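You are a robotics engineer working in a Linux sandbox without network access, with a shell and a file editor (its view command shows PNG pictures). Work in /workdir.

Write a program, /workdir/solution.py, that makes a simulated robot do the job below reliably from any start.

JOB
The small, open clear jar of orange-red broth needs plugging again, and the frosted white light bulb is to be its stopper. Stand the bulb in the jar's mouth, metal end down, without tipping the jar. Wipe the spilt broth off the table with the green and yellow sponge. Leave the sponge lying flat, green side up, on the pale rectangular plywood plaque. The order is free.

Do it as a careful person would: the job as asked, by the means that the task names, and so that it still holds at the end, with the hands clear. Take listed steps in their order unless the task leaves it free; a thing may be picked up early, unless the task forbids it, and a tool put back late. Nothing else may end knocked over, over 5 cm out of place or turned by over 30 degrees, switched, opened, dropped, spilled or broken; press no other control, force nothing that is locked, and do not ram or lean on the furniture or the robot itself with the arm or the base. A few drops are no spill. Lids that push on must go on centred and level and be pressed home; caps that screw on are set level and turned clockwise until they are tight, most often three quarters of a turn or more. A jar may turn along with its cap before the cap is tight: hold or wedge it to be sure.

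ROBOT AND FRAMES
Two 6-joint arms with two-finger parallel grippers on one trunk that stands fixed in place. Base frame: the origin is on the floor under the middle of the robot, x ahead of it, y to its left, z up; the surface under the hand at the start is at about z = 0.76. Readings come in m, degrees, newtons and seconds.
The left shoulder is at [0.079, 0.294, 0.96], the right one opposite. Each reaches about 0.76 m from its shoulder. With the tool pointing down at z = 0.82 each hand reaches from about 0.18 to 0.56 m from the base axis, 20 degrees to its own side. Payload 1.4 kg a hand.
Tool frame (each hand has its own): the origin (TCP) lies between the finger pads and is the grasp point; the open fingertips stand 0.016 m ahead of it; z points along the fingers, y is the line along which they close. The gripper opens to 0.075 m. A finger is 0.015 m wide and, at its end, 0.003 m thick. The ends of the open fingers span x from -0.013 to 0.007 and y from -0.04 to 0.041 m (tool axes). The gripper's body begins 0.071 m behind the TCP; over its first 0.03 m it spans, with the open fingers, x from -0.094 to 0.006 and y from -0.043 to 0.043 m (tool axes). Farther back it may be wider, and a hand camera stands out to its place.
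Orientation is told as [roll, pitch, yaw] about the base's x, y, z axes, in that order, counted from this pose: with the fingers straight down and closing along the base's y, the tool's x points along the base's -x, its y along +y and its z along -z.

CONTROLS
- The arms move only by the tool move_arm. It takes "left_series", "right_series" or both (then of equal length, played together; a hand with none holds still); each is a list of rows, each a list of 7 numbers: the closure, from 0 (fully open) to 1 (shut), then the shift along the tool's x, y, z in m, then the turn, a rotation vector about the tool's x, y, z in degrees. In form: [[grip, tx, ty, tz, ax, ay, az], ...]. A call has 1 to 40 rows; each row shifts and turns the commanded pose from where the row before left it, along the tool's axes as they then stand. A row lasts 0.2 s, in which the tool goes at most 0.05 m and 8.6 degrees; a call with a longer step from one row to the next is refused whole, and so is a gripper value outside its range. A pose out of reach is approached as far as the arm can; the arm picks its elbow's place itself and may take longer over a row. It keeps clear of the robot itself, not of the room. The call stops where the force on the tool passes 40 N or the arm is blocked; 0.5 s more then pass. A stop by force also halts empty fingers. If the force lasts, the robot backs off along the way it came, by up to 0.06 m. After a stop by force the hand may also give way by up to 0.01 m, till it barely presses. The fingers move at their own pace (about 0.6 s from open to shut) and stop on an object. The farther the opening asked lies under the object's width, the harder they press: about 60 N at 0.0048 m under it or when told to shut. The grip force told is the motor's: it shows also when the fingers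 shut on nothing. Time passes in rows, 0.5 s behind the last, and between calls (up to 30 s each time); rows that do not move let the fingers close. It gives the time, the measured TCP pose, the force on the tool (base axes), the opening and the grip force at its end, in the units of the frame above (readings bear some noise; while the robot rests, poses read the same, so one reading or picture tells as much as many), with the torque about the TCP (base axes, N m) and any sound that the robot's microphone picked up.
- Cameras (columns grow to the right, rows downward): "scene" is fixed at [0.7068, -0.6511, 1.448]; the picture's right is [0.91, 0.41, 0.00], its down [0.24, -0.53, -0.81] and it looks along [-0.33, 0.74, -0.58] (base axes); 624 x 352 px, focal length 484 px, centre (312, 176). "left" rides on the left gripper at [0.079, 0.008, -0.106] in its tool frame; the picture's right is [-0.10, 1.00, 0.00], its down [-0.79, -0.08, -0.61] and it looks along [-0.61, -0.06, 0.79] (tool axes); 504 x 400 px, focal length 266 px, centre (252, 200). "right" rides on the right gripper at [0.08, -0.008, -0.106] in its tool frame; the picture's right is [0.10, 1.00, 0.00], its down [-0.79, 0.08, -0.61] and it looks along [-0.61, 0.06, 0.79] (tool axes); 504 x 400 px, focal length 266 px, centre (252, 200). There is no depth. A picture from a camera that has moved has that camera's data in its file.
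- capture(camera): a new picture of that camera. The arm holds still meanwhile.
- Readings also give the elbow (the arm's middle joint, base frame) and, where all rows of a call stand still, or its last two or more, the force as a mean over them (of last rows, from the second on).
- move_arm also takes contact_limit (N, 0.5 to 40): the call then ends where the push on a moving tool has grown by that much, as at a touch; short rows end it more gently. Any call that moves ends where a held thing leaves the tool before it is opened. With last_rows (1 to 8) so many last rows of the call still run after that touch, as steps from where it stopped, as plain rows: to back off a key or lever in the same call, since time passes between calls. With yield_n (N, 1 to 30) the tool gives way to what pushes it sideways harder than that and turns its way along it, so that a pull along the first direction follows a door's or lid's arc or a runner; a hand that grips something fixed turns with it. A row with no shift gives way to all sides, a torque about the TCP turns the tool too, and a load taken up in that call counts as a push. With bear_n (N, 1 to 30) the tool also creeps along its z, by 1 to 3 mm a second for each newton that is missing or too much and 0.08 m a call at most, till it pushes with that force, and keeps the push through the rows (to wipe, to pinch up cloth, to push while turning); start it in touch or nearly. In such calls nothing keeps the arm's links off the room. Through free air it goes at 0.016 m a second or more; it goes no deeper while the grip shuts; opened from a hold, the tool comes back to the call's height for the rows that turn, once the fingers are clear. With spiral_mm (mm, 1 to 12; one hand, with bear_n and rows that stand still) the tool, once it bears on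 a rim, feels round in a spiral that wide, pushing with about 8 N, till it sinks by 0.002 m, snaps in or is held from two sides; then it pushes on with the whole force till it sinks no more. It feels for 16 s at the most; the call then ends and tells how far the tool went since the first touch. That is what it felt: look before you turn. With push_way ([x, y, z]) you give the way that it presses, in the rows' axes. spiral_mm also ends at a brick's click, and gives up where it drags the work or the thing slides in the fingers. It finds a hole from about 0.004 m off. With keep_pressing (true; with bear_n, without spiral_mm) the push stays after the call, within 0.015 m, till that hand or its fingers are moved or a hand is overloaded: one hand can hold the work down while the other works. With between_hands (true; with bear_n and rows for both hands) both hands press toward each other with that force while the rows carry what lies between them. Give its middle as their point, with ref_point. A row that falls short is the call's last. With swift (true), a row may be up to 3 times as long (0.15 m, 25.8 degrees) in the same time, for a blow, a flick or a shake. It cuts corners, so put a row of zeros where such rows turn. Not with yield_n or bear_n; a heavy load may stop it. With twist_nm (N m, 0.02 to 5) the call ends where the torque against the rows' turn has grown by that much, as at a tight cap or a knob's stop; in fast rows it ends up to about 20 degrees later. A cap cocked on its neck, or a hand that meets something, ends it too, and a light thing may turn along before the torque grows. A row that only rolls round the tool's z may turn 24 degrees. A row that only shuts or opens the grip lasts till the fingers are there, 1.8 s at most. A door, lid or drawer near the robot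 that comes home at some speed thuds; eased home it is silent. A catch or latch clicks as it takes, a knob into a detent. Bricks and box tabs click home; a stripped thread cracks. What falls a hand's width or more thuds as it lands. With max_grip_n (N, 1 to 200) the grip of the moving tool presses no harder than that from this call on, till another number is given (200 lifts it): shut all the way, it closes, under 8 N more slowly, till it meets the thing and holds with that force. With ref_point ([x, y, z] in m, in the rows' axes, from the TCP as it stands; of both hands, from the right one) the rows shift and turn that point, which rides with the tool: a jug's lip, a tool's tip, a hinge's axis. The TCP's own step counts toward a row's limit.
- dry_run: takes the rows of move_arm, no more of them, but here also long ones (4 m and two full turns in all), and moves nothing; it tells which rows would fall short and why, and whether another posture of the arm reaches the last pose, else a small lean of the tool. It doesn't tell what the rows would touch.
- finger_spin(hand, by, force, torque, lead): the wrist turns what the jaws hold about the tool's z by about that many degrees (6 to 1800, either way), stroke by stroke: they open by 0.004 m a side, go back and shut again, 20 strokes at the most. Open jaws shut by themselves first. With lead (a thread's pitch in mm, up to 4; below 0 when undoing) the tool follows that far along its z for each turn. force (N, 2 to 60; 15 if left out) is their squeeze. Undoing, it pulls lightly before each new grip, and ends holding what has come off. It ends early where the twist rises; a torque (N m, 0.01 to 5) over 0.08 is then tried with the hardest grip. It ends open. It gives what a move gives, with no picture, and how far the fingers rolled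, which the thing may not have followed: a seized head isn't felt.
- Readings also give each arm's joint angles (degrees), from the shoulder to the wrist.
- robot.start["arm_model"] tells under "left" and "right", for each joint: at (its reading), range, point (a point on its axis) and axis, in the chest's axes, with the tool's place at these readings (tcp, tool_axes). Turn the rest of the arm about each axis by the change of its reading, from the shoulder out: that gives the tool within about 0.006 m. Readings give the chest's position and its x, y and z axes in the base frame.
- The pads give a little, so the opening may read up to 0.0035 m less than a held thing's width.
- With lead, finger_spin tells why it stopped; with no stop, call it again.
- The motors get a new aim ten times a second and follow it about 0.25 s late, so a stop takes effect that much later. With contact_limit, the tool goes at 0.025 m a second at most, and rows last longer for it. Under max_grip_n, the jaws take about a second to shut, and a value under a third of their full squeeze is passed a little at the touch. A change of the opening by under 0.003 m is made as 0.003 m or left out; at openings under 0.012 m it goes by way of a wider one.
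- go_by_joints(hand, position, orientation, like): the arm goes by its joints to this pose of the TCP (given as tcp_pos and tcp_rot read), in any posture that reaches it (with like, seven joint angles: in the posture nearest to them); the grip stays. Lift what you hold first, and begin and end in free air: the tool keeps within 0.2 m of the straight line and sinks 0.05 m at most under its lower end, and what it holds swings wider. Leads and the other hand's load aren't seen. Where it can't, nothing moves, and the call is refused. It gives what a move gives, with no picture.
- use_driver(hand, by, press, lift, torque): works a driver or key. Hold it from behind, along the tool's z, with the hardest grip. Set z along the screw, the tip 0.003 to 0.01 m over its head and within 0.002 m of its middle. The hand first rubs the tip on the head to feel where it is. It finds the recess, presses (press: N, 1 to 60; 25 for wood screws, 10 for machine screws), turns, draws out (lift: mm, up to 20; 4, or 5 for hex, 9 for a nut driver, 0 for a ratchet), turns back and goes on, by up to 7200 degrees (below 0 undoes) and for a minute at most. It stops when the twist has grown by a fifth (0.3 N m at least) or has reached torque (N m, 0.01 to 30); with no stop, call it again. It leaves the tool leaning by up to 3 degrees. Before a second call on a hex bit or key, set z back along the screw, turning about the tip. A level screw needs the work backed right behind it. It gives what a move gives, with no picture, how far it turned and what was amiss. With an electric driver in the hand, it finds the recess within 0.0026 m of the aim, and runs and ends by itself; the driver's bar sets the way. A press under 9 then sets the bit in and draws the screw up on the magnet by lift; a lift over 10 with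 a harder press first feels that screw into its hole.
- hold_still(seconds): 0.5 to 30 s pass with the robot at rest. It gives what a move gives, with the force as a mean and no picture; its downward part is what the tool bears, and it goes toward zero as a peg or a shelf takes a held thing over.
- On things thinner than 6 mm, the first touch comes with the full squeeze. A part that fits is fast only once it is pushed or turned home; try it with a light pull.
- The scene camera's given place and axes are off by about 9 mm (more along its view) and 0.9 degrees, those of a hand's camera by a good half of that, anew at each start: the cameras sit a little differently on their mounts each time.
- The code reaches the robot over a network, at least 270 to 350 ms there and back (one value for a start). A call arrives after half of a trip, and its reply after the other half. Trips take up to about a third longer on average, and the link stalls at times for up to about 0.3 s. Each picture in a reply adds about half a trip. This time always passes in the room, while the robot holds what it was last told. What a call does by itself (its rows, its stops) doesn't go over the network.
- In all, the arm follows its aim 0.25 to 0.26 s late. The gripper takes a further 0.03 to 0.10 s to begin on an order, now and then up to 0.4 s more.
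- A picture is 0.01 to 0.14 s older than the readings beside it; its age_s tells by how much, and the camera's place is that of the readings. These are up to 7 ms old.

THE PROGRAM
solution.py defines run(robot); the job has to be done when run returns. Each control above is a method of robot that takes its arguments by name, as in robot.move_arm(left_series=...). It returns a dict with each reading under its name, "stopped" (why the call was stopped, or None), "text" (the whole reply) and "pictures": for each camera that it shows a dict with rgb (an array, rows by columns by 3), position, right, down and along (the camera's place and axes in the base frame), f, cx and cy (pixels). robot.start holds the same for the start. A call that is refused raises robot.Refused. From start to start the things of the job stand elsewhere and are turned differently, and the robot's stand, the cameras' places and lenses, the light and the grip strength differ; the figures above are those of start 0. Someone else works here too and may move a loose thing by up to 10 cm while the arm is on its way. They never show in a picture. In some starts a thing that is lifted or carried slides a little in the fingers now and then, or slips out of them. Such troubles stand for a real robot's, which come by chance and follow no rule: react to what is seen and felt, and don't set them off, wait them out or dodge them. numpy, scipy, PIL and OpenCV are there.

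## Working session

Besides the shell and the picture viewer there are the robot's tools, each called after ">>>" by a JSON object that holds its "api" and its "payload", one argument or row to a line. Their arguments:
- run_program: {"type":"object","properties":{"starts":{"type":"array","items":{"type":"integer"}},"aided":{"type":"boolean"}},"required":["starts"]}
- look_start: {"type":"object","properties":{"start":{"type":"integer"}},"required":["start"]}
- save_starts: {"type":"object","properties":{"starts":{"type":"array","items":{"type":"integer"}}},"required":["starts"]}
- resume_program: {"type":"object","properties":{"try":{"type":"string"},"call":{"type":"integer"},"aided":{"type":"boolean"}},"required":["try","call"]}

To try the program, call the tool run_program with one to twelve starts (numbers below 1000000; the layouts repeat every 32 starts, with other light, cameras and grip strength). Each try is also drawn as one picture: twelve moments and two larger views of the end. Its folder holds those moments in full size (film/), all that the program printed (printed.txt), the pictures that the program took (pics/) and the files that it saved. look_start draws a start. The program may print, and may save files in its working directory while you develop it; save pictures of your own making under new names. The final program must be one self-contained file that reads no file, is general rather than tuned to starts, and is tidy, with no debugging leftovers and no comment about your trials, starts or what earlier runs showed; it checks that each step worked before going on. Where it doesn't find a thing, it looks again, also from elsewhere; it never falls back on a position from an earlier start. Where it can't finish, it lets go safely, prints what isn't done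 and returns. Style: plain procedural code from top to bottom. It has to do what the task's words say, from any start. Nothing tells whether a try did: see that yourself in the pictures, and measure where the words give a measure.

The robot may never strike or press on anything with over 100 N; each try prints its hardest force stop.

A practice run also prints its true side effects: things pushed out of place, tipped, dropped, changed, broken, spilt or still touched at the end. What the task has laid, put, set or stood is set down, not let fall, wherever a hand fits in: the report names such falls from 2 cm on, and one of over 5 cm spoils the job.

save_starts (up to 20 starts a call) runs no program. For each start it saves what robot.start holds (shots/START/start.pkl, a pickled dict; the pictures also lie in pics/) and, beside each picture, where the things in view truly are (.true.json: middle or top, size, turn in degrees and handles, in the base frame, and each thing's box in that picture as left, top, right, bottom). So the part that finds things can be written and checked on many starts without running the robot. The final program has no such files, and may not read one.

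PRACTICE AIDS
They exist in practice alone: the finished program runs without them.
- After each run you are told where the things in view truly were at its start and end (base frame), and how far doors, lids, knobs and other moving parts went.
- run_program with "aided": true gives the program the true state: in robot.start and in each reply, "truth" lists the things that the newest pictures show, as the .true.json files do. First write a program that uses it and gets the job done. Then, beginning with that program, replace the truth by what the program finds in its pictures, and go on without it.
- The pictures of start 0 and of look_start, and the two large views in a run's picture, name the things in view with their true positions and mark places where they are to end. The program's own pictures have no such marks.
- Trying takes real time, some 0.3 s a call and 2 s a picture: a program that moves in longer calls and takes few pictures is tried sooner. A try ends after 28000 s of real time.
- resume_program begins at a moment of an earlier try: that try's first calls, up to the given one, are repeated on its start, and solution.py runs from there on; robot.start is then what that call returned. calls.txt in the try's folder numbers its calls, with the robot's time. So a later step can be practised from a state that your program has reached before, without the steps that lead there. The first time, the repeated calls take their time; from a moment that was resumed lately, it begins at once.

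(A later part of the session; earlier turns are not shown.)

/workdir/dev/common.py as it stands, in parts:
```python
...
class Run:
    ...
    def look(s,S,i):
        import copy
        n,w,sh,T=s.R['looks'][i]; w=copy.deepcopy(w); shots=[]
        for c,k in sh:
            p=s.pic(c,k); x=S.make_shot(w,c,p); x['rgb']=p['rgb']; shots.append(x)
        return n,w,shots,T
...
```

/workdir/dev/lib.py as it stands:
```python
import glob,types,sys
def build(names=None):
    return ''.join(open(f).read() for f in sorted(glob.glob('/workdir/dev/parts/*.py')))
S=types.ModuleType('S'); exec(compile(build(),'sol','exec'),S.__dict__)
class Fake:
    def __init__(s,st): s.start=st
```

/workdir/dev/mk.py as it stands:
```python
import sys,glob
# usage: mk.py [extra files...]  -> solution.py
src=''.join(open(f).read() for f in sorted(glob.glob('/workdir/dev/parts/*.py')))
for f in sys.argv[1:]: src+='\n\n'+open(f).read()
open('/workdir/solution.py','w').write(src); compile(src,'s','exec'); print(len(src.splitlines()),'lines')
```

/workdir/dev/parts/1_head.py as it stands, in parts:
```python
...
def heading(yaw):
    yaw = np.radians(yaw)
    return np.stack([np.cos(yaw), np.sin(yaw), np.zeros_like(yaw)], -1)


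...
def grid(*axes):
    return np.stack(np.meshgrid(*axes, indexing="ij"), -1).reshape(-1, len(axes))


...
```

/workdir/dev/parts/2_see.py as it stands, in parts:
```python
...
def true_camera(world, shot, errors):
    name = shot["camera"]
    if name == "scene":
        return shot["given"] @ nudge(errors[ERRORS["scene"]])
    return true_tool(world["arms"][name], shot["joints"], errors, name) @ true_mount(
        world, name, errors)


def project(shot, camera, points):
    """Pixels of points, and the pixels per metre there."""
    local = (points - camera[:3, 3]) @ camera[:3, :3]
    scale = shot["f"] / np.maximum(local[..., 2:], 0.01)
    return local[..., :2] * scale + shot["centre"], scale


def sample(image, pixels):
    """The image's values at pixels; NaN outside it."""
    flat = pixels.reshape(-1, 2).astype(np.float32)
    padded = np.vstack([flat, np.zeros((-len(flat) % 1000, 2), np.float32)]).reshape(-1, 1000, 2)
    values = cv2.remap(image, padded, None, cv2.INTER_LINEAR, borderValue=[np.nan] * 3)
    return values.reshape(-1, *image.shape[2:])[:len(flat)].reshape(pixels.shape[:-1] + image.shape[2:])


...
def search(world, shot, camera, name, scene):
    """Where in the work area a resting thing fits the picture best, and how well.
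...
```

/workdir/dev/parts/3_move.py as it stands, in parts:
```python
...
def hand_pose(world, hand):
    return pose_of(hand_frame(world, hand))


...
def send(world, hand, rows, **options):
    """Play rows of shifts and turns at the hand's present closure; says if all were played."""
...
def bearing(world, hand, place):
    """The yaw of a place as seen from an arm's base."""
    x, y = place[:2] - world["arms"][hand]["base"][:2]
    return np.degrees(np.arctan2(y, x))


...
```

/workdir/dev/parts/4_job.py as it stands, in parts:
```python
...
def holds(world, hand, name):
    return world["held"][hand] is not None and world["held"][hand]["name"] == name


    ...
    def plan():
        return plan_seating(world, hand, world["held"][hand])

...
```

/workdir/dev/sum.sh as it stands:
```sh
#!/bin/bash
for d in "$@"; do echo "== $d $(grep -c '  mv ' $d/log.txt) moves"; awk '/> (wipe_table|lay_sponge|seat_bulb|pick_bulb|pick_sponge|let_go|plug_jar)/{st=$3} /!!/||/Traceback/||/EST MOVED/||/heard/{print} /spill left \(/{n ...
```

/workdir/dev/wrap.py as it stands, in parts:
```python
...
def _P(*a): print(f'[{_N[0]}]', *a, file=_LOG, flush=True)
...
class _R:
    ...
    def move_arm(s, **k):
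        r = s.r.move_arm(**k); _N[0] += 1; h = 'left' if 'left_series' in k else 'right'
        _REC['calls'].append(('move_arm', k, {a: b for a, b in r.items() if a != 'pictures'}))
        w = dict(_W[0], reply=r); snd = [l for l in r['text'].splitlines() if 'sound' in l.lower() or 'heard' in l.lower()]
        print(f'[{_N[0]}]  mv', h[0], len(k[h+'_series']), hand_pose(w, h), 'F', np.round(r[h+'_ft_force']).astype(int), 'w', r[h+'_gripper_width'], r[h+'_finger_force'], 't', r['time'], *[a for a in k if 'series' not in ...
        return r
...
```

View /workdir/runs/026_start4/film.png

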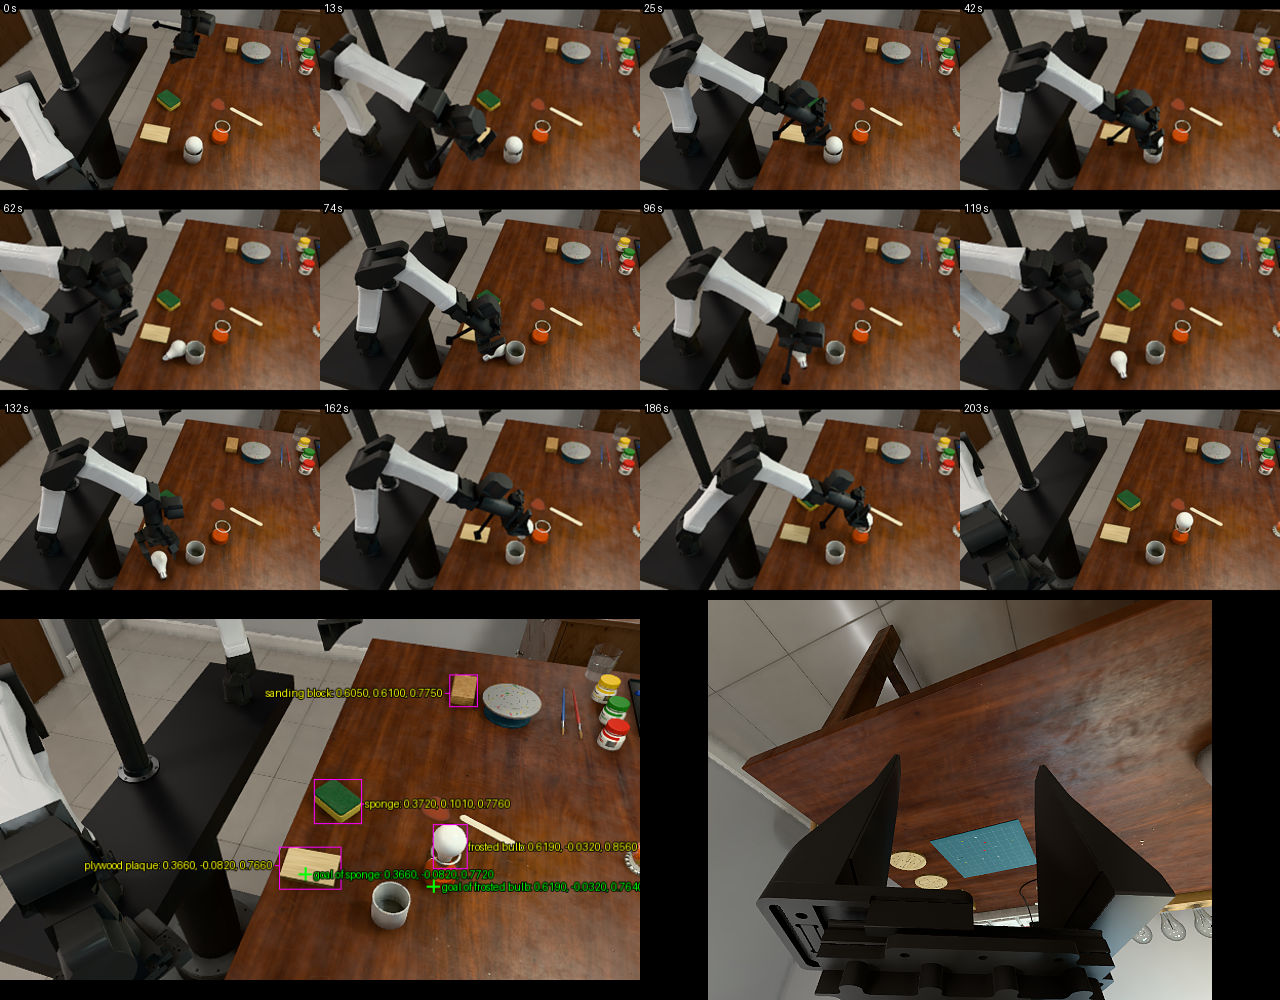

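```bash
cd /workdir/dev && cat > inj_move.py <<'EOF'
_close_in = close_in; _done = set(); _rng = [None]
def _R0(w):
    if _rng[0] is None: _rng[0] = np.random.default_rng(int(abs(w['things']['jar'][0]) * 1e6))
    return _rng[0]
def close_in(w, hand, name, plan, views):
    rng = _R0(w)
    if name not in _done:
        _done.add(name); true = w['things'][name].copy()
        for _ in range(30):
            d = rng.uniform(0.03, 0.1) * heading(rng.uniform(0, 360))
            if name == 'bulb': d = 0.08 * heading(bearing(w, hand, true) + 180 + rng.uniform(-80, 80))
            w['things'][name] = true + np.append(d, [rng.uniform(-30, 30) * (name in ('sponge', 'plaque')), 0, 0])
            if name == 'bulb': w['things']['cup'] = w['things']['bulb'].copy()
            if plan()[1] > -0.05: break
        else: w['things'][name] = true
        _P('!! FALSIFIED', name, (w['things'][name] - true))
        if len(views) > 1 and rng.random() < 0.7:
            first = [1]; v0 = views[0]
            def view0(p):
                if first: first.pop(); return views[-1 if name == 'sponge' else 1](p)
                return v0(p)
            return _close_in(w, hand, name, plan, [view0, *views[1:]])
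    return _close_in(w, hand, name, plan, views)
_travel = travel; _cnt = [0, None]
def travel(w, hand, goal):
    _travel(w, hand, goal)
    if holds(w, hand, 'sponge'):
        if _cnt[1] is None: _cnt[1] = _R0(w).choice([1, 3, 4, 5])
        _cnt[0] += 1
        if _cnt[0] == _cnt[1]:
            _P('!! DROP sponge', hand_pose(w, hand))
            w['reply'] = w['robot'].move_arm(left_series=[[0, 0, 0, 0, 0, 0, 0]] * 4 + [[0.5, 0, 0, 0, 0, 0, 0]] * 4)
            send(w, hand, np.zeros((1, 6)))
EOF
python mk.py wrap.py inj_move.py
```

```text
1664 lines
```

>>> {"api": "run_program", "payload": {
  "starts": [6,7,8,9,10,11],
  "aided": true
}}

```text
start 6: the program ran to its end; ended at 302 s after 158 calls; force stops 0; side effects: none; picture: runs/027_start6/film.png
truly, at the start (base frame, m): frosted bulb middle [0.53, -0.14, 0.817], turned -90.0 degrees; bead jar top [0.635, -0.064, 0.764], turned -154.0 degrees; sponge middle [0.344, 0.15, 0.776]; plywood plaque top [0.42, -0.099, 0.772], turned -20.0 degrees; plywood plaque middle [0.42, -0.099, 0.766], turned 68.0 degrees; white mixing cup middle [0.53, -0.14, 0.79], turned -90.0 degrees; bead jar middle [0.635, -0.064, 0.809], turned -154.0 degrees
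truly, at the end (base frame, m): frosted bulb middle [0.634, -0.064, 0.856], turned -91.0 degrees; bead jar top [0.635, -0.064, 0.764], turned -154.0 degrees; sponge middle [0.419, -0.096, 0.788]; plywood plaque top [0.42, -0.099, 0.772], turned -20.0 degrees; plywood plaque middle [0.42, -0.099, 0.766], turned 68.0 degrees
truly, parts that move: turntable plate turns from 0 (shut) to 360 (open) degrees: -0 at the start, -0 to -0 on the way, -0 at the end; tweezers arm turns from 0 (shut) to 4 (open) degrees: -0 at the start, -0 to -0 on the way, -0 at the end; glue gun trigger turns from 0 (shut) to 20 (open) degrees: -0 at the start, -0 to -0 on the way, -0 at the end
Trying again: the sponge slipped out of the hand.

start 7: the program ran to its end; ended at 295 s after 157 calls; force stops 0; side effects: none; picture: runs/027_start7/film.png
truly, at the start (base frame, m): frosted bulb middle [0.48, -0.09, 0.817], turned -90.0 degrees; bead jar top [0.602, 0.089, 0.764], turned -6.0 degrees; sponge middle [0.5, 0.315, 0.776]; plywood plaque top [0.444, 0.024, 0.772], turned 123.0 degrees; plywood plaque middle [0.444, 0.024, 0.766], turned -149.0 degrees; bead jar middle [0.602, 0.089, 0.809], turned -6.0 degrees; tweezers arm middle [0.601, -0.335, 0.764], turned to -0.0 degrees (shut 0.0, open 4.0); tweezers middle [0.611, -0.327, 0.764], turned -90.0 degrees; white mixing cup middle [0.48, -0.09, 0.79], turned -90.0 degrees; wide craft stick middle [0.664, 0.163, 0.761], turned -23.0 degrees; hard rubber glue board middle [0.64, -0.51, 0.761], turned -88.0 degrees
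truly, at the end (base frame, m): frosted bulb middle [0.602, 0.089, 0.856], turned -82.0 degrees; bead jar top [0.602, 0.089, 0.764], turned -6.0 degrees; sponge middle [0.445, 0.024, 0.788]; plywood plaque top [0.444, 0.024, 0.772], turned 123.0 degrees; tweezers arm middle [0.601, -0.335, 0.764], turned to -0.0 degrees (shut 0.0, open 4.0); tweezers middle [0.611, -0.327, 0.764], turned -90.0 degrees; sanding block middle [0.555, 0.66, 0.775], turned -90.0 degrees
truly, parts that move: tweezers arm turns from 0 (shut) to 4 (open) degrees: -0 at the start, -0 to -0 on the way, -0 at the end; turntable plate turns from 0 (shut) to 360 (open) degrees: -0 at the start, -0 to -0 on the way, -0 at the end
Trying again: the sponge slipped out of the hand.

start 8: the program ran to its end; ended at 281 s after 148 calls; force stops 0; side effects: none; picture: runs/027_start8/film.png
truly, at the start (base frame, m): frosted bulb middle [0.48, -0.14, 0.817], turned -90.0 degrees; bead jar top [0.603, 0.017, 0.764], turned -29.0 degrees; sponge middle [0.397, 0.206, 0.776]; plywood plaque top [0.353, -0.083, 0.772], turned 27.0 degrees; plywood plaque middle [0.353, -0.083, 0.766], turned 115.0 degrees; bead jar middle [0.603, 0.017, 0.809], turned -29.0 degrees; white mixing cup middle [0.48, -0.14, 0.79], turned -90.0 degrees; tweezers arm middle [0.601, -0.385, 0.764], turned to -0.0 degrees (shut 0.0, open 4.0); tweezers middle [0.611, -0.377, 0.764], turned -90.0 degrees; wide craft stick middle [0.664, 0.113, 0.761], turned -23.0 degrees; hard rubber glue board middle [0.64, -0.56, 0.761], turned -88.0 degrees
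truly, at the end (base frame, m): frosted bulb middle [0.603, 0.017, 0.856], turned -83.0 degrees; bead jar top [0.603, 0.017, 0.764], turned -29.0 degrees; sponge middle [0.352, -0.084, 0.788]; plywood plaque top [0.353, -0.083, 0.772], turned 27.0 degrees; tweezers arm middle [0.601, -0.385, 0.764], turned to -0.0 degrees (shut 0.0, open 4.0); tweezers middle [0.611, -0.377, 0.764], turned -90.0 degrees; white mixing cup middle [0.48, -0.14, 0.79], turned -90.0 degrees; plywood plaque middle [0.353, -0.083, 0.766], turned 115.0 degrees
truly, parts that move: tweezers arm turns from 0 (shut) to 4 (open) degrees: -0 at the start, -0 to -0 on the way, -0 at the end; turntable plate turns from 0 (shut) to 360 (open) degrees: -0 at the start, -0 to -0 on the way, -0 at the end; glue gun trigger turns from 0 (shut) to 20 (open) degrees: -0 at the start, -0 to -0 on the way, -0 at the end
Trying again: the sponge slipped out of the hand.

start 9: the program ran to its end; ended at 292 s after 156 calls; force stops 0; side effects: none; picture: runs/027_start9/film.png
truly, at the start (base frame, m): frosted bulb middle [0.48, -0.09, 0.817], turned -90.0 degrees; bead jar top [0.557, 0.011, 0.764], turned -161.0 degrees; sponge middle [0.372, 0.234, 0.776]; plywood plaque top [0.364, 0.086, 0.772], turned 112.0 degrees; plywood plaque middle [0.364, 0.086, 0.766], turned -160.0 degrees; bead jar middle [0.557, 0.011, 0.809], turned -161.0 degrees; tweezers arm middle [0.601, -0.335, 0.764], turned to -0.0 degrees (shut 0.0, open 4.0); tweezers middle [0.611, -0.327, 0.764], turned -90.0 degrees; white mixing cup middle [0.48, -0.09, 0.79], turned -90.0 degrees; hard rubber glue board middle [0.64, -0.51, 0.761], turned -88.0 degrees; wide craft stick middle [0.664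, 0.163, 0.761], turned -23.0 degrees
truly, at the end (base frame, m): frosted bulb middle [0.557, 0.011, 0.856], turned -85.0 degrees; bead jar top [0.557, 0.011, 0.764], turned -161.0 degrees; sponge middle [0.366, 0.088, 0.788]; plywood plaque top [0.364, 0.086, 0.772], turned 112.0 degrees; tweezers arm middle [0.601, -0.335, 0.764], turned to -0.0 degrees (shut 0.0, open 4.0); tweezers middle [0.611, -0.327, 0.764], turned -90.0 degrees; plywood plaque middle [0.364, 0.086, 0.766], turned -160.0 degrees; hard rubber glue board middle [0.64, -0.51, 0.761], turned -88.0 degrees
truly, parts that move: tweezers arm turns from 0 (shut) to 4 (open) degrees: -0 at the start, -0 to -0 on the way, -0 at the end; turntable plate turns from 0 (shut) to 360 (open) degrees: -0 at the start, -0 to -0 on the way, -0 at the end; glue gun trigger turns from 0 (shut) to 20 (open) degrees: -0 at the start, -0 to -0 on the way, -0 at the end
Trying again: the sponge slipped out of the hand.

start 10: the program ran to its end; ended at 365 s after 184 calls; force stops 0; side effects: sponge on the floor; sponge was dropped, not set down; picture: runs/027_start10/film.png
truly, at the start (base frame, m): frosted bulb middle [0.53, -0.14, 0.817], turned -90.0 degrees; bead jar top [0.609, -0.012, 0.764], turned -27.0 degrees; sponge middle [0.386, 0.072, 0.776]; plywood plaque top [0.357, -0.098, 0.772], turned 102.0 degrees; plywood plaque middle [0.357, -0.098, 0.766], turned -170.0 degrees; bead jar middle [0.609, -0.012, 0.809], turned -27.0 degrees; white mixing cup middle [0.53, -0.14, 0.79], turned -90.0 degrees; wide craft stick middle [0.714, 0.113, 0.761], turned -23.0 degrees
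truly, at the end (base frame, m): frosted bulb middle [0.609, -0.011, 0.856], turned -86.0 degrees; bead jar top [0.609, -0.012, 0.764], turned -27.0 degrees; plywood plaque top [0.357, -0.098, 0.772], turned 102.0 degrees; plywood plaque middle [0.357, -0.098, 0.766], turned -170.0 degrees
truly, parts that move: turntable plate turns from 0 (shut) to 360 (open) degrees: -0 at the start, -0 to -0 on the way, -0 at the end; tweezers arm turns from 0 (shut) to 4 (open) degrees: -0 at the start, -0 to -0 on the way, -0 at the end; glue gun trigger turns from 0 (shut) to 20 (open) degrees: -0 at the start, -0 to -0 on the way, -0 at the end
Trying again: the sponge slipped out of the hand.
Giving up: could not find the sponge.
Giving up: could not find the sponge.
Not done: the sponge is not on the plaque.

start 11: the program ran to its end; ended at 297 s after 156 calls; force stops 0; side effects: none; picture: runs/027_start11/film.png
truly, at the start (base frame, m): frosted bulb middle [0.48, -0.09, 0.817], turned -90.0 degrees; bead jar top [0.575, 0.008, 0.764], turned -86.0 degrees; sponge middle [0.409, 0.286, 0.776]; plywood plaque top [0.386, 0.108, 0.772], turned 99.0 degrees; plywood plaque middle [0.386, 0.108, 0.766], turned -173.0 degrees; tweezers arm middle [0.601, -0.335, 0.764], turned to -0.0 degrees (shut 0.0, open 4.0); tweezers middle [0.611, -0.327, 0.764], turned -90.0 degrees; bead jar middle [0.575, 0.008, 0.809], turned -86.0 degrees; wide craft stick middle [0.664, 0.163, 0.761], turned -23.0 degrees; hard rubber glue board middle [0.64, -0.51, 0.761], turned -88.0 degrees; white mixing cup middle [0.48, -0.09, 0.79], turned -90.0 degrees
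truly, at the end (base frame, m): frosted bulb middle [0.575, 0.008, 0.856], turned -87.0 degrees; bead jar top [0.575, 0.008, 0.764], turned -86.0 degrees; sponge middle [0.376, 0.106, 0.788]; plywood plaque top [0.386, 0.108, 0.772], turned 99.0 degrees; plywood plaque middle [0.386, 0.108, 0.766], turned -173.0 degrees; tweezers arm middle [0.601, -0.335, 0.764], turned to -0.0 degrees (shut 0.0, open 4.0); tweezers middle [0.611, -0.327, 0.764], turned -90.0 degrees; sanding block middle [0.555, 0.66, 0.775], turned -90.0 degrees
truly, parts that move: tweezers arm turns from 0 (shut) to 4 (open) degrees: -0 at the start, -0 to -0 on the way, -0 at the end; turntable plate turns from 0 (shut) to 360 (open) degrees: -0 at the start, -0 to -0 on the way, -0 at the end; glue gun trigger turns from 0 (shut) to 20 (open) degrees: -0 at the start, -0 to -0 on the way, -0 at the end
Trying again: the sponge slipped out of the hand.
```

```bash
cd /workdir && dev/sum.sh runs/027_*; grep -n -A14 'DROP' runs/027_start10/log.txt | cut -c1-200
```

```text
== runs/027_start10 94 moves
[13] !! FALSIFIED sponge [ 0.027 -0.084 0. -29.318 0. 0. ]
[16] EST MOVED sponge [ 0.415 -0.01 0.792 12.64 ] -> [ 0.386 0.068 0.792 41.712]
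[52] !! FALSIFIED plaque [ 0.053 0.053 0. -3.003 0. 0. ]
[53] !! DROP sponge [ 0.271 -0.148 0.873 -18.728 30.405 0.113]
[54] mv l 8 [ 0.272 -0.148 0.869 -18.641 30.007 0.318] F [-2 4 0] w 0.0381 0.1 t 124.5 heard: thud
[55] !! lay_sponge Setback the sponge slipped out of the hand
[59] TRUTH MOVED sponge [ 0.481 0.086 0.853 -40.862 0. ] -> [ 0.143 -0.313 0.016 -79.752 0. ]
[60] EST MOVED plaque [ 0.41 -0.044 0.772 6.395] -> [ 0.357 -0.096 0.772 9.423]
[94] !! look_around Unfinished could not find the sponge
[98] !! FALSIFIED bulb [-0.068 0.042 0. 0. 0. 0. ]
[101] EST MOVED bulb [ 0.461 -0.098 0.84 0. ] -> [ 0.53 -0.139 0.84 0. ]
[117] !! FALSIFIED jar [0.041 0.057 0. 0. 0. 0. ]
[120] EST MOVED jar [ 0.65 0.044 0.843 -0.001] -> [ 0.609 -0.013 0.843 -0.001]
[153] EST MOVED bulb [ 0.61 -0.012 0.879 0. ] -> [ 0.543 -0.17 0.79 -102. ]
[169] EST MOVED bulb [ 0.546 -0.172 0.79 -96. ] -> [ 0.61 -0.012 0.879 0. ]
[181] !! look_around Unfinished could not find the sponge
== runs/027_start11 92 moves
[13] !! FALSIFIED sponge [ 0.026 -0.042 0. -23.989 0. 0. ]
[16] EST MOVED sponge [ 0.433 0.246 0.792 119.114] -> [ 0.407 0.289 0.792 143.47 ]
[29] !! DROP sponge [ 0.454 0.099 0.862 -11.275 19.856 -0.069]
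[31] !! wipe_table Setback the sponge slipped out of the hand
[35] TRUTH MOVED sponge [ 0.409 0.286 0.776 -36.614 0. ] -> [ 0.468 0.094 0.784 -14.335 0. ]
[69] !! FALSIFIED plaque [-0.017 0.058 0. 3.51 0. 0. ]
[72] EST MOVED plaque [0.366 0.169 0.772 9.963] -> [0.383 0.111 0.772 6.677]
[88] EST MOVED sponge [0.384 0.112 0.804 6.813] -> [0.372 0.109 0.804 4.386]
[98] !! FALSIFIED bulb [-0.072 0.034 0. 0. 0. 0. ]
[101] EST MOVED bulb [ 0.403 -0.051 0.84 0. ] -> [ 0.476 -0.085 0.84 0. ]
[117] !! FALSIFIED jar [0.035 0.012 0. 0. 0. 0. ]
[123] EST MOVED jar [0.605 0.023 0.843 0. ] -> [ 0.57 0.011 0.843 -0. ]
== runs/027_start6 96 moves
[13] !! FALSIFIED sponge [ 0.019 -0.04 0. 17.138 0. 0. ]
[16] EST MOVED sponge [ 0.362 0.115 0.792 179.962] -> [ 0.341 0.155 0.792 162.99 ]
[51] !! FALSIFIED plaque [-0.006 -0.09 0. 20.291 0. 0. ]
[54] EST MOVED plaque [ 0.409 -0.184 0.772 87.171] -> [ 0.414 -0.096 0.772 67.267]
[55] !! DROP sponge [ 0.339 0.033 0.873 -112.873 40.094 0.211]
[56] mv l 8 [ 0.339 0.033 0.87 -112.584 40.015 -0.284] F [1 0 0] w 0.038 0.1 t 126.6 heard: thud
[57] !! lay_sponge Setback the sponge slipped out of the hand
[61] TRUTH MOVED sponge [ 0.278 -0.075 0.861 82.384 0. ] -> [ 0.334 0.03 0.776 66.718 0. ]
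[100] !! FALSIFIED bulb [-0.044 -0.067 0. 0. 0. 0. ]
[103] EST MOVED bulb [ 0.479 -0.206 0.84 0. ] -> [ 0.523 -0.139 0.84 0. ]
[121] !! FALSIFIED jar [-0.042 -0.086 0. 0. 0. 0. ]
[124] EST MOVED jar [ 0.586 -0.15 0.843 -0. ] -> [ 0.628 -0.065 0.843 -0.002]
== runs/027_start7 95 moves
[13] !! FALSIFIED sponge [-0.096 0.012 0. -0.953 0. 0. ]
[16] EST MOVED sponge [ 0.396 0.323 0.792 36.015] -> [ 0.489 0.312 0.792 37.434]
[51] !! FALSIFIED plaque [-0.059 0.056 0. 0.131 0. 0. ]
[54] EST MOVED plaque [ 0.376 0.076 0.772 30.81 ] -> [ 0.435 0.021 0.772 30.488]
[55] !! DROP sponge [ 0.325 -0.114 0.902 -4.554 39.868 -0.062]
[56] mv l 8 [ 0.325 -0.114 0.902 -4.558 39.87 0.039] F [-1 0 1] w 0.0379 0.0 t 126.8 heard: thud
[57] !! lay_sponge Setback the sponge slipped out of the hand
[61] TRUTH MOVED sponge [ 0.309 -0.078 0.863 5.44 0. ] -> [ 0.33 -0.106 0.776 -10.305 0. ]
[100] !! FALSIFIED bulb [-0.064 -0.048 0. 0. 0. 0. ]
[103] EST MOVED bulb [ 0.407 -0.139 0.84 0. ] -> [ 0.471 -0.091 0.84 0. ]
[119] !! FALSIFIED jar [-0.026 0.079 0. 0. 0. 0. ]
[122] EST MOVED jar [ 0.566 0.164 0.843 -0. ] -> [ 0.592 0.086 0.843 -0.001]
== runs/027_start8 88 moves
[13] !! FALSIFIED sponge [ 0.059 -0.03 0. -25.351 0. 0. ]
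[16] EST MOVED sponge [ 0.453 0.174 0.792 -29.774] -> [ 0.392 0.205 0.792 175.27 ]
[50] !! FALSIFIED plaque [-0.047 0.083 0. 9.597 0. 0. ]
[51] !! DROP sponge [ 0.314 0.192 0.902 -30.348 29.846 0.3 ]
[52] mv l 8 [ 0.314 0.192 0.901 -30.248 29.843 0.201] F [ 2 -2 1] w 0.0381 0.0 t 115.5 heard: thud
[53] !! lay_sponge Setback the sponge slipped out of the hand
[57] TRUTH MOVED sponge [ 0.448 0.055 0.852 -17.354 0. ] -> [ 0.311 0.192 0.776 -30.303 0. ]
[58] EST MOVED plaque [ 0.301 0.001 0.772 124.833] -> [ 0.348 -0.082 0.772 115.203]
[97] !! FALSIFIED bulb [-0.08 -0.008 0. 0. 0. 0. ]
[100] EST MOVED bulb [ 0.395 -0.147 0.84 0. ] -> [ 0.474 -0.138 0.84 0. ]
[116] !! FALSIFIED jar [0.008 0.093 0. 0. 0. 0. ]
[119] EST MOVED jar [ 0.603 0.111 0.843 -0.001] -> [ 0.595 0.018 0.843 -0.001]
== runs/027_start9 96 moves
[13] !! FALSIFIED sponge [-0.044 0.071 0. 7.19 0. 0. ]
[16] EST MOVED sponge [0.334 0.301 0.792 5.925] -> [ 0.378 0.228 0.792 -1.654]
[52] !! FALSIFIED plaque [-0.051 -0.022 0. 15.02 0. 0. ]
[53] !! DROP sponge [ 0.361 -0.058 0.873 34.436 20.143 -0.161]
[55] !! lay_sponge Setback the sponge slipped out of the hand
[56] !! recover Setback the way is out of the arm's reach
[58] TRUTH MOVED sponge [ 0.458 0.095 0.852 -11.041 0. ] -> [ 0.353 -0.056 0.776 34.311 0. ]
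[59] EST MOVED plaque [ 0.319 0.058 0.772 34.731] -> [ 0.371 0.078 0.772 19.367]
[97] !! FALSIFIED bulb [-0.053 -0.06 0. 0. 0. 0. ]
[100] EST MOVED bulb [ 0.43 -0.159 0.84 0. ] -> [ 0.483 -0.097 0.84 0. ]
[118] !! FALSIFIED jar [-0.01 -0.052 0. 0. 0. 0. ]
[121] EST MOVED jar [ 0.551 -0.052 0.843 -0. ] -> [ 0.56 -0. 0.843 -0.001]
61:[53] !! DROP sponge [  0.271  -0.148   0.873 -18.728  30.405   0.113]
62-[54]  mv l 8 [  0.272  -0.148   0.869 -18.641  30.007   0.318] F [-2  4  0] w 0.0381 0.1 t 124.5  heard: thud
63-[55]  mv l 1 [  0.272  -0.148   0.869 -18.641  30.007   0.318] F [-1  4  0] w 0.0381 0.0 t 125.5 
64-[55] !! lay_sponge Setback the sponge slipped out of the hand
65-[55] > recover
66-[56]  mv l 3 [  0.271  -0.148   0.87  -18.741  30.007   0.32 ] F [-1  0 -1] w 0.075 0.1 t 127.7 
67-[57]  mv l 9 [  0.272  -0.15    0.952 -18.427  30.304   0.007] F [ 0  3 -2] w 0.075 0.0 t 130.3 
68-[57] > lay_sponge
69-[57] > pick_sponge
70-[57] > look_around left ['sponge']
71-[58]  mv l 13 [  0.33    0.181   0.98  -24.81   20.021   0.062] F [ 1 -2  1] w 0.075 0.2 t 133.8 
72-[59]    TRUTH MOVED sponge [  0.481   0.086   0.853 -40.862   0.   ] -> [  0.143  -0.313   0.016 -79.752   0.   ]
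73-[60]    EST MOVED plaque [ 0.41  -0.044  0.772  6.395] -> [ 0.357 -0.096  0.772  9.423]
74-[60] look s:bu,ja,pl,st l:ja,pl,st | bu(-2,1) ja(-1,-1) pl(-0,2) st(-2,-3) 1.3s
75-[61]  mv l 7 [  0.4     0.119   0.96  -40.073  29.551   0.009] F [-3  3 -1] w 0.075 0.1 t 138.4 
```

View /workdir/runs/027_start10/film.png

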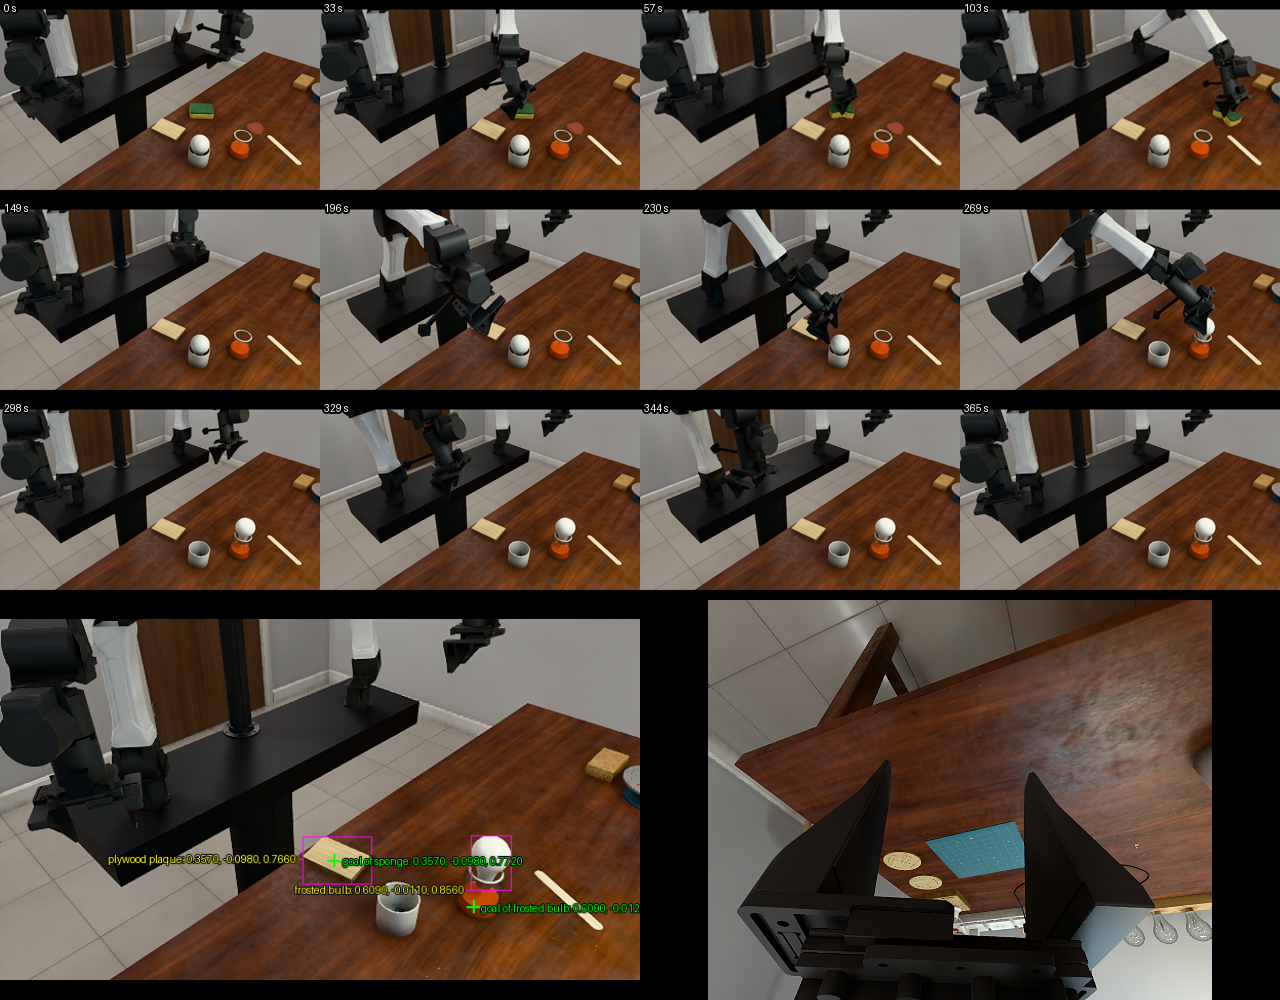

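```bash
cd /workdir/dev && cat t20.py t21.py; sed -n 1,200p ../runs/027_start10/log.txt | grep -v -e '  mv ' | sed -n '/\[14[5-9]\]/,$p' | cut -c1-160 | head -30
```

```text
import sys
from common import *
from lib import S
ims=[]
for a in sys.argv[1:]:
    d,n,name=a.split(':'); R=Run(d)
    _,w,shots,T=R.at(S,int(n)); old=w['things'].get(name); old=None if old is None else old.copy()
    o=S.search
    def sp(w,s,c,nm,e=None):
        r=o(w,s,c,nm,e)
        if nm==name: print(' ',s['camera'],r[0],round(r[1],2),'at expected',None if e is None else S.rate_poses(s,c,nm,e[None],0.003).round(2))
        return r
    S.search=sp; print(a,old); S.read_shots(w,shots); S.search=o; row=[]; print('  ->',w['things'].get(name),[name in s['shows'] for s in shots])
    for s in shots:
        cam=S.true_camera(w,s,w['errors']); im=s['rgb'][...,::-1].copy()
        for p,c in ((old,(0,255,0)),(w['things'].get(name),(255,0,255))):
            if p is not None: dots(im,S.draw(s,cam,S.outline(name,S.frame_of(p),cam[:3,3]))[0],c)
        row.append(cv2.resize(im,None,fx=352/im.shape[0],fy=352/im.shape[0]))
    ims.append(np.hstack(row))
cv2.imwrite('/workdir/pics/looks.png',np.vstack(ims))
"""replay all looks of runs; compare with what the run itself got (next recorded state) and the truth"""
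import sys,re
from common import *
from lib import S
from multiprocessing import Pool
def job(d):
    R=Run(d); out=[]; log=open(R.d+'/log.txt').read().splitlines()
    for i in range(len(R.R['looks'])):
        n,w,shots,T=R.look(S,i); old={k:v.copy() for k,v in w['things'].items()}
        st=[l.split()[2] for l in log if re.match(r'\[\d+\] > (pick_|wipe|lay_|seat_|release|look_around|locate)',l) and int(l[1:l.index(']')])<n]; st=st[-1] if st else '-'
        was=[l for l in log if l.startswith(f'[{n}] look')][0].split('|')[0].split()[2:]
        sc={}; o=S.search
        def sp(w,s,c,nm,e=None):
            r=o(w,s,c,nm,e); sc[s['camera'][0],nm[:2]]=r[1]; return r
        S.search=sp; seen=S.read_shots(w,shots); S.search=o
        nxt=R.R['looks'][i+1][1] if i+1<len(R.R['looks']) else R.R['end']
        dif={k[:2]:np.linalg.norm((w['things'][k]-nxt['things'][k])[:2])*1e3 for k in seen if k in nxt['things']}
        jump={k[:2]:np.linalg.norm((w['things'][k]-old[k])[:2])*1e3 for k in seen if k in old}
        out.append(dict(d=d,n=n,st=st,was=was,now=[s['camera'][0]+':'+','.join(sorted(x[:2] for x in s['shows'])) for s in shots],seen=sorted(x[:2] for x in seen),sc=sc,dif=dif,jump=jump))
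    return out
if __name__=='__main__':
    ds=[os.path.basename(d) for p in sys.argv[1:] for d in sorted(glob.glob('/workdir/runs/'+p))]
    with Pool(2) as P: O=sum(P.map(job,ds,1),[])
    pickle.dump(O,open('/tmp/t21.pkl','wb'))
[147] look s:bu,ja,pl,st l:bu,ja,pl,st | bu(1,-1) ja(1,-0) pl(2,1) st(-1,-1) 1.5s
[150] look s:bu,ja,pl,st l:bu,ja,pl,st | bu(1,-1) ja(1,-0) pl(2,1) st(-1,-1) 1.6s
[153]    EST MOVED bulb [ 0.61  -0.012  0.879  0.   ] -> [   0.543   -0.17     0.79  -102.   ]
[153] look s:ja,pl,st l:bu,st | bu(-66,-159) ja(1,-0) pl(2,1) st(-1,-1) 1.4s
[156] look s:ja,pl,st l:bu,pl,st | bu(-65,-156) ja(1,-0) pl(1,1) st(-1,-2) 1.7s
[159] look s:ja,pl,st l:bu,pl,st | bu(-64,-156) ja(1,-0) pl(1,1) st(-1,-1) 1.8s
[162] look s:ja,pl,st l:bu,ja,pl,st | bu(-63,-161) ja(0,-0) pl(1,1) st(-1,-1) 1.7s
[166] look s:ja,pl,st r:ja,pl,st | ja(1,-0) pl(1,1) st(-2,-1) 1.5s
[169]    EST MOVED bulb [  0.546  -0.172   0.79  -96.   ] -> [ 0.61  -0.012  0.879  0.   ]
[169] look s:bu,ja,pl,st r:bu,ja,pl,st | bu(1,-1) ja(0,-0) pl(1,1) st(-1,-1) 2.0s
[172] look s:bu,ja,pl,st r:bu,ja,st | bu(1,-1) ja(1,-0) pl(1,1) st(-1,-1) 1.3s
[175] look s:bu,ja,pl,st r:pl | bu(1,-1) ja(1,-0) pl(1,1) st(-1,-1) 1.4s
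[178] look s:bu,ja,pl,st r:bu,ja,pl,st | bu(1,-1) ja(1,-0) pl(1,1) st(-2,-1) 2.0s
[181] look s:bu,ja,pl,st r:ja,st | bu(1,-1) ja(1,-0) pl(1,1) st(-1,-1) 1.3s
[181] !! look_around Unfinished could not find the sponge
[181] > clear_hand
[184] look s:bu,ja,pl,st r: | bu(1,-1) ja(0,-0) pl(1,1) st(-1,-2) 1.1s
```

```bash
cd /workdir/dev && sed -i 's/def sp(w,s,c,nm,e=None):/def sp(w,s,c,nm,sc):\n        e=w["things"].get(nm)/; s/r=o(w,s,c,nm,e)/r=o(w,s,c,nm,sc)/' t20.py && python t20.py 027_start10:153:bulb 027_start10:162:bulb
```

```text
027_start10:153:bulb [ 0.61   -0.0122  0.8791  0.      0.      0.    ]
  left [  0.545  -0.179   0.79  270.    -77.      0.   ] 0.84 at expected [0.]
  -> [   0.5431   -0.1696    0.79   -102.      -77.        0.    ] [False, True]
027_start10:162:bulb [   0.5454   -0.1669    0.79   -102.0001  -77.        0.    ]
  left [  0.548  -0.171   0.79  315.    -77.      0.   ] 0.83 at expected [0.78]
  -> [  0.5464  -0.1716   0.79   -96.     -77.       0.    ] [False, True]
```

View /workdir/pics/looks.png

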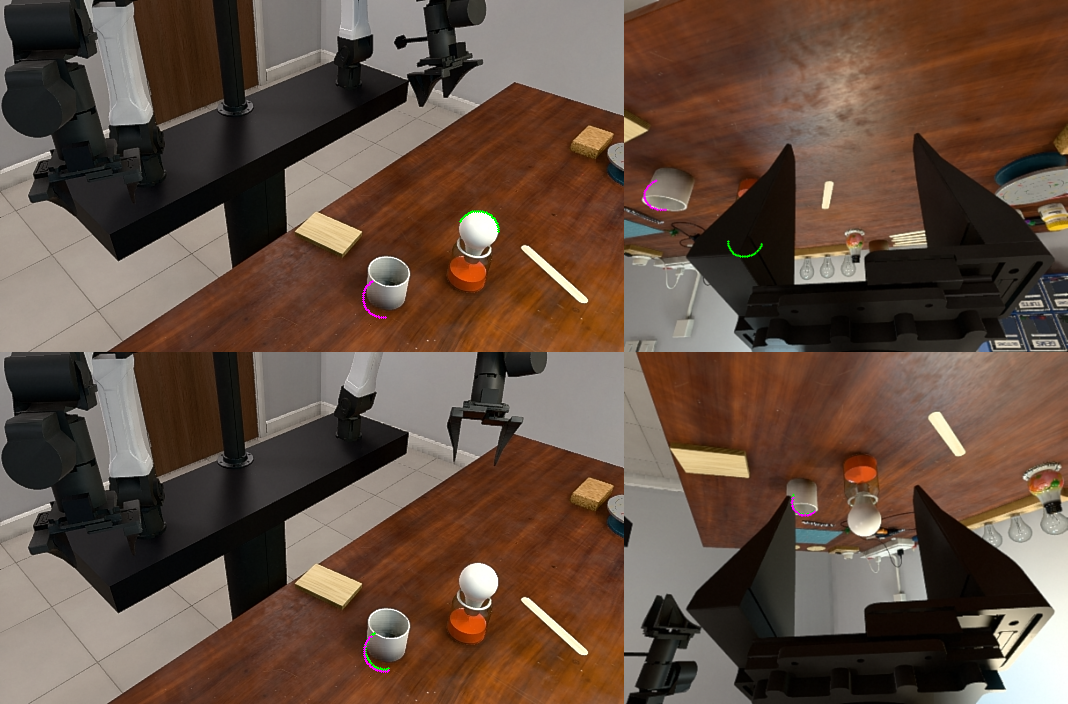

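```bash
cd /workdir/dev && cat t13.py common.py lib.py ed.py | head -150
```

```text
from common import *
from lib import *
import time
for s in range(32):
    st,T,B=load(s); w=S.new_world(Fake(st))
    if 'jar' not in T: T['jar']=np.array([T['bulb'][0]+.16,T['bulb'][1]+.02,0,0])
    if 'stick' not in T: T['stick']=np.array([T['bulb'][0]+.184,T['bulb'][1]+.253,0,-23])
    for n,z in dict(sponge=.792,plaque=.772,stick=.762,jar=.8427,bulb=.84).items(): w['things'][n]=np.array([*T[n][:2],z,T[n][3],0,0])
    w['things']['cup']=w['things']['bulb']; c=T['bulb'][:2]+[.07,.30]
    P=S.grid(np.arange(-.03,.031,.002),np.arange(-.03,.031,.002)); P=P[np.linalg.norm(P,axis=1)<.031]; w['spill']=np.c_[P+c,np.full(len(P),.76)]
    t0=time.time(); g=S.plan_sponge_grip(w)[0]; t1=time.time()-t0; held=S.sponge_in_hand(g[4]); r=S.room(w,'left',g,None,['sponge'])
    del w['things']['sponge']
    e,m=S.plan_strokes(w,held); l,ml=S.plan_laying(w,held)
    o=f"{s:2d} sp y{g[3]:4.0f} t{g[4]:2.0f} r{r*1e3:3.0f} | wipe y{e[0,3]:4.0f} len{np.linalg.norm(e[0]-e[1])*1e3:3.0f} m{m*1e3:3.0f} | lay off{S.wrap(l[3]-T['plaque'][3],180):3.0f} r{S.room(w,'left',l,held,['plaque'])*1e3:3.0f} m{ml*1e3:3.0f}"
    w['things']['sponge']=l*[1,1,1,1,0,0]+[0,0,.008,0,0,0]
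    for h in ['right']:
        g,m=S.plan_bulb_grip(w,h); held={'name':'bulb','offset':np.linalg.inv(S.frame_of([0,0,0,0,g[4],0]))}; p,mp=S.plan_seating(w,h,held)
        o+=f" | {h[0]} y{g[3]:4.0f} t{g[4]:2.0f} m{m*1e3:3.0f} seat t{p[4]:2.0f} m{mp*1e3:3.0f}"
    print(o)
print(t1)
import pickle,json,numpy as np,cv2
from scipy.spatial.transform import Rotation
np.set_printoptions(precision=4,suppress=True,linewidth=170)
def load(s):
    st=pickle.load(open(f'/workdir/shots/{s}/start.pkl','rb')); T={}; B={}
    for c in ['scene','left','right']:
        B[c]={}
        for t in json.load(open(f'/workdir/shots/{s}/pics/000_{c}.true.json'))['things']:
            if 'centre' in t:
                T[t['name']]=t
                if 'box' in t: B[c][t['name']]=t['box']
    return st,truth(T.values()),B
def truth(L):
    T={}
    for t in L:
        if 'centre' not in t: continue
        y=t.get('yaw',0)
        if 'corners' in t:
            c=np.array(t['corners'])[:,:2]; d=c[0]-c[3]+c[1]-c[2]; d2=c[0]-c[1]+c[3]-c[2]
            if np.linalg.norm(d2)>np.linalg.norm(d): d=d2
            y=np.degrees(np.arctan2(d[1],d[0]))
        n={'frosted bulb':'bulb','bead jar':'jar','plywood plaque':'plaque','wide craft stick':'stick','white mixing cup':'cup'}.get(t['name'],t['name'])
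        T[n]=np.array([*t['centre'],y])
    return T
def proj(p,X):
    d=np.asarray(X)-p['position']; z=d@p['along']
    return np.stack([p['cx']+p['f']*(d@p['right'])/z,p['cy']+p['f']*(d@p['down'])/z],-1)
import glob,os
def pic(f):
    j=json.load(open(f[:-4]+'.json')); p={k:(np.array(v) if isinstance(v,list) else v) for k,v in j.items()}
    p['rgb']=cv2.imread(f)[...,::-1].copy(); return p
class Run:
    def __init__(s,d):
        s.d='/workdir/runs/'+d; s.R=pickle.load(open(s.d+'/rec.pkl','rb')); s.files=[f for f in sorted(glob.glob(s.d+'/pics/*.png')) if not os.path.basename(f).startswith('000_')]
    def pic(s,c,n): return pic(s.d+f'/pics/000_{c}.png') if n<0 else pic(s.files[n])
    def look(s,S,i):
        import copy
        n,w,sh,T=s.R['looks'][i]; w=copy.deepcopy(w); shots=[]
        for c,k in sh:
            p=s.pic(c,k); x=S.make_shot(w,c,p); x['rgb']=p['rgb']; shots.append(x)
        return n,w,shots,T
    def at(s,S,n): return s.look(S,[l[0] for l in s.R['looks']].index(n))
def dots(im,m,col=(0,255,255),k=1):
    for u in m: cv2.circle(im,tuple(int(x) for x in np.clip(u*k+(k-1)/2+.5,-99,9999)),1,col,-1)
import glob,types,sys
def build(names=None):
    return ''.join(open(f).read() for f in sorted(glob.glob('/workdir/dev/parts/*.py')))
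S=types.ModuleType('S'); exec(compile(build(),'sol','exec'),S.__dict__)
class Fake:
    def __init__(s,st): s.start=st
def sub(f,a,b):
    f='/workdir/dev/parts/'+{1:'1_head.py',2:'2_see.py',3:'3_move.py',4:'4_job.py'}.get(f,f)
    s=open(f).read(); assert s.count(a)==1,(f,a,s.count(a)); open(f,'w').write(s.replace(a,b))
```

```bash
cd /workdir/dev && cat > t26.py <<'EOF'
from common import *
from lib import S
import re
for d in sorted(glob.glob('/workdir/runs/024_*')):
    R=Run(os.path.basename(d)); n,w,shots,T=R.look(S,3); sc=shots[0]; cam=S.true_camera(w,sc,w['errors'])
    xs=np.arange(.1,.45,.002); P=S.grid(xs,[-.25,-.22,-.19],[.76]); m=np.nan_to_num(S.sample(sc['maps']['redness'],S.project(sc,cam,P)[0])).reshape(len(xs),3).mean(1)
    edge=xs[np.argmax(m>.5)]
    X=[np.array(re.search(r'\[([^\]]*)\] F',l).group(1).split(),float) for l in open(d+'/log.txt') if '  mv l' in l and float(re.search(r' w (\S+)',l).group(1))<.06]
    X=np.array(X); print(os.path.basename(d),'edge %.3f cup %.3f plaque %.3f sponge %.3f minx %.3f maxz %.3f'%(edge,w['things']['cup'][0],w['things']['plaque'][0],w['things']['sponge'][0],X[:,0].min(),X[:,2].max()))
EOF
python t26.py
```

```text
024_start300 edge 0.244 cup 0.478 plaque 0.358 sponge 0.362 minx 0.317 maxz 0.902
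024_start301 edge 0.188 cup 0.423 plaque 0.304 sponge 0.284 minx 0.242 maxz 0.904
024_start302 edge 0.240 cup 0.477 plaque 0.287 sponge 0.474 minx 0.253 maxz 0.871
024_start303 edge 0.230 cup 0.465 plaque 0.362 sponge 0.346 minx 0.242 maxz 0.873
024_start304 edge 0.190 cup 0.428 plaque 0.282 sponge 0.280 minx 0.247 maxz 0.904
024_start305 edge 0.252 cup 0.485 plaque 0.311 sponge 0.371 minx 0.152 maxz 0.933
024_start306 edge 0.198 cup 0.433 plaque 0.273 sponge 0.386 minx 0.256 maxz 0.874
024_start307 edge 0.298 cup 0.535 plaque 0.404 sponge 0.409 minx 0.243 maxz 0.871
024_start308 edge 0.246 cup 0.483 plaque 0.294 sponge 0.320 minx 0.230 maxz 0.933
024_start309 edge 0.194 cup 0.427 plaque 0.292 sponge 0.324 minx 0.105 maxz 0.960
024_start310 edge 0.296 cup 0.531 plaque 0.354 sponge 0.479 minx 0.321 maxz 0.873
024_start311 edge 0.252 cup 0.484 plaque 0.354 sponge 0.390 minx 0.294 maxz 0.902
```

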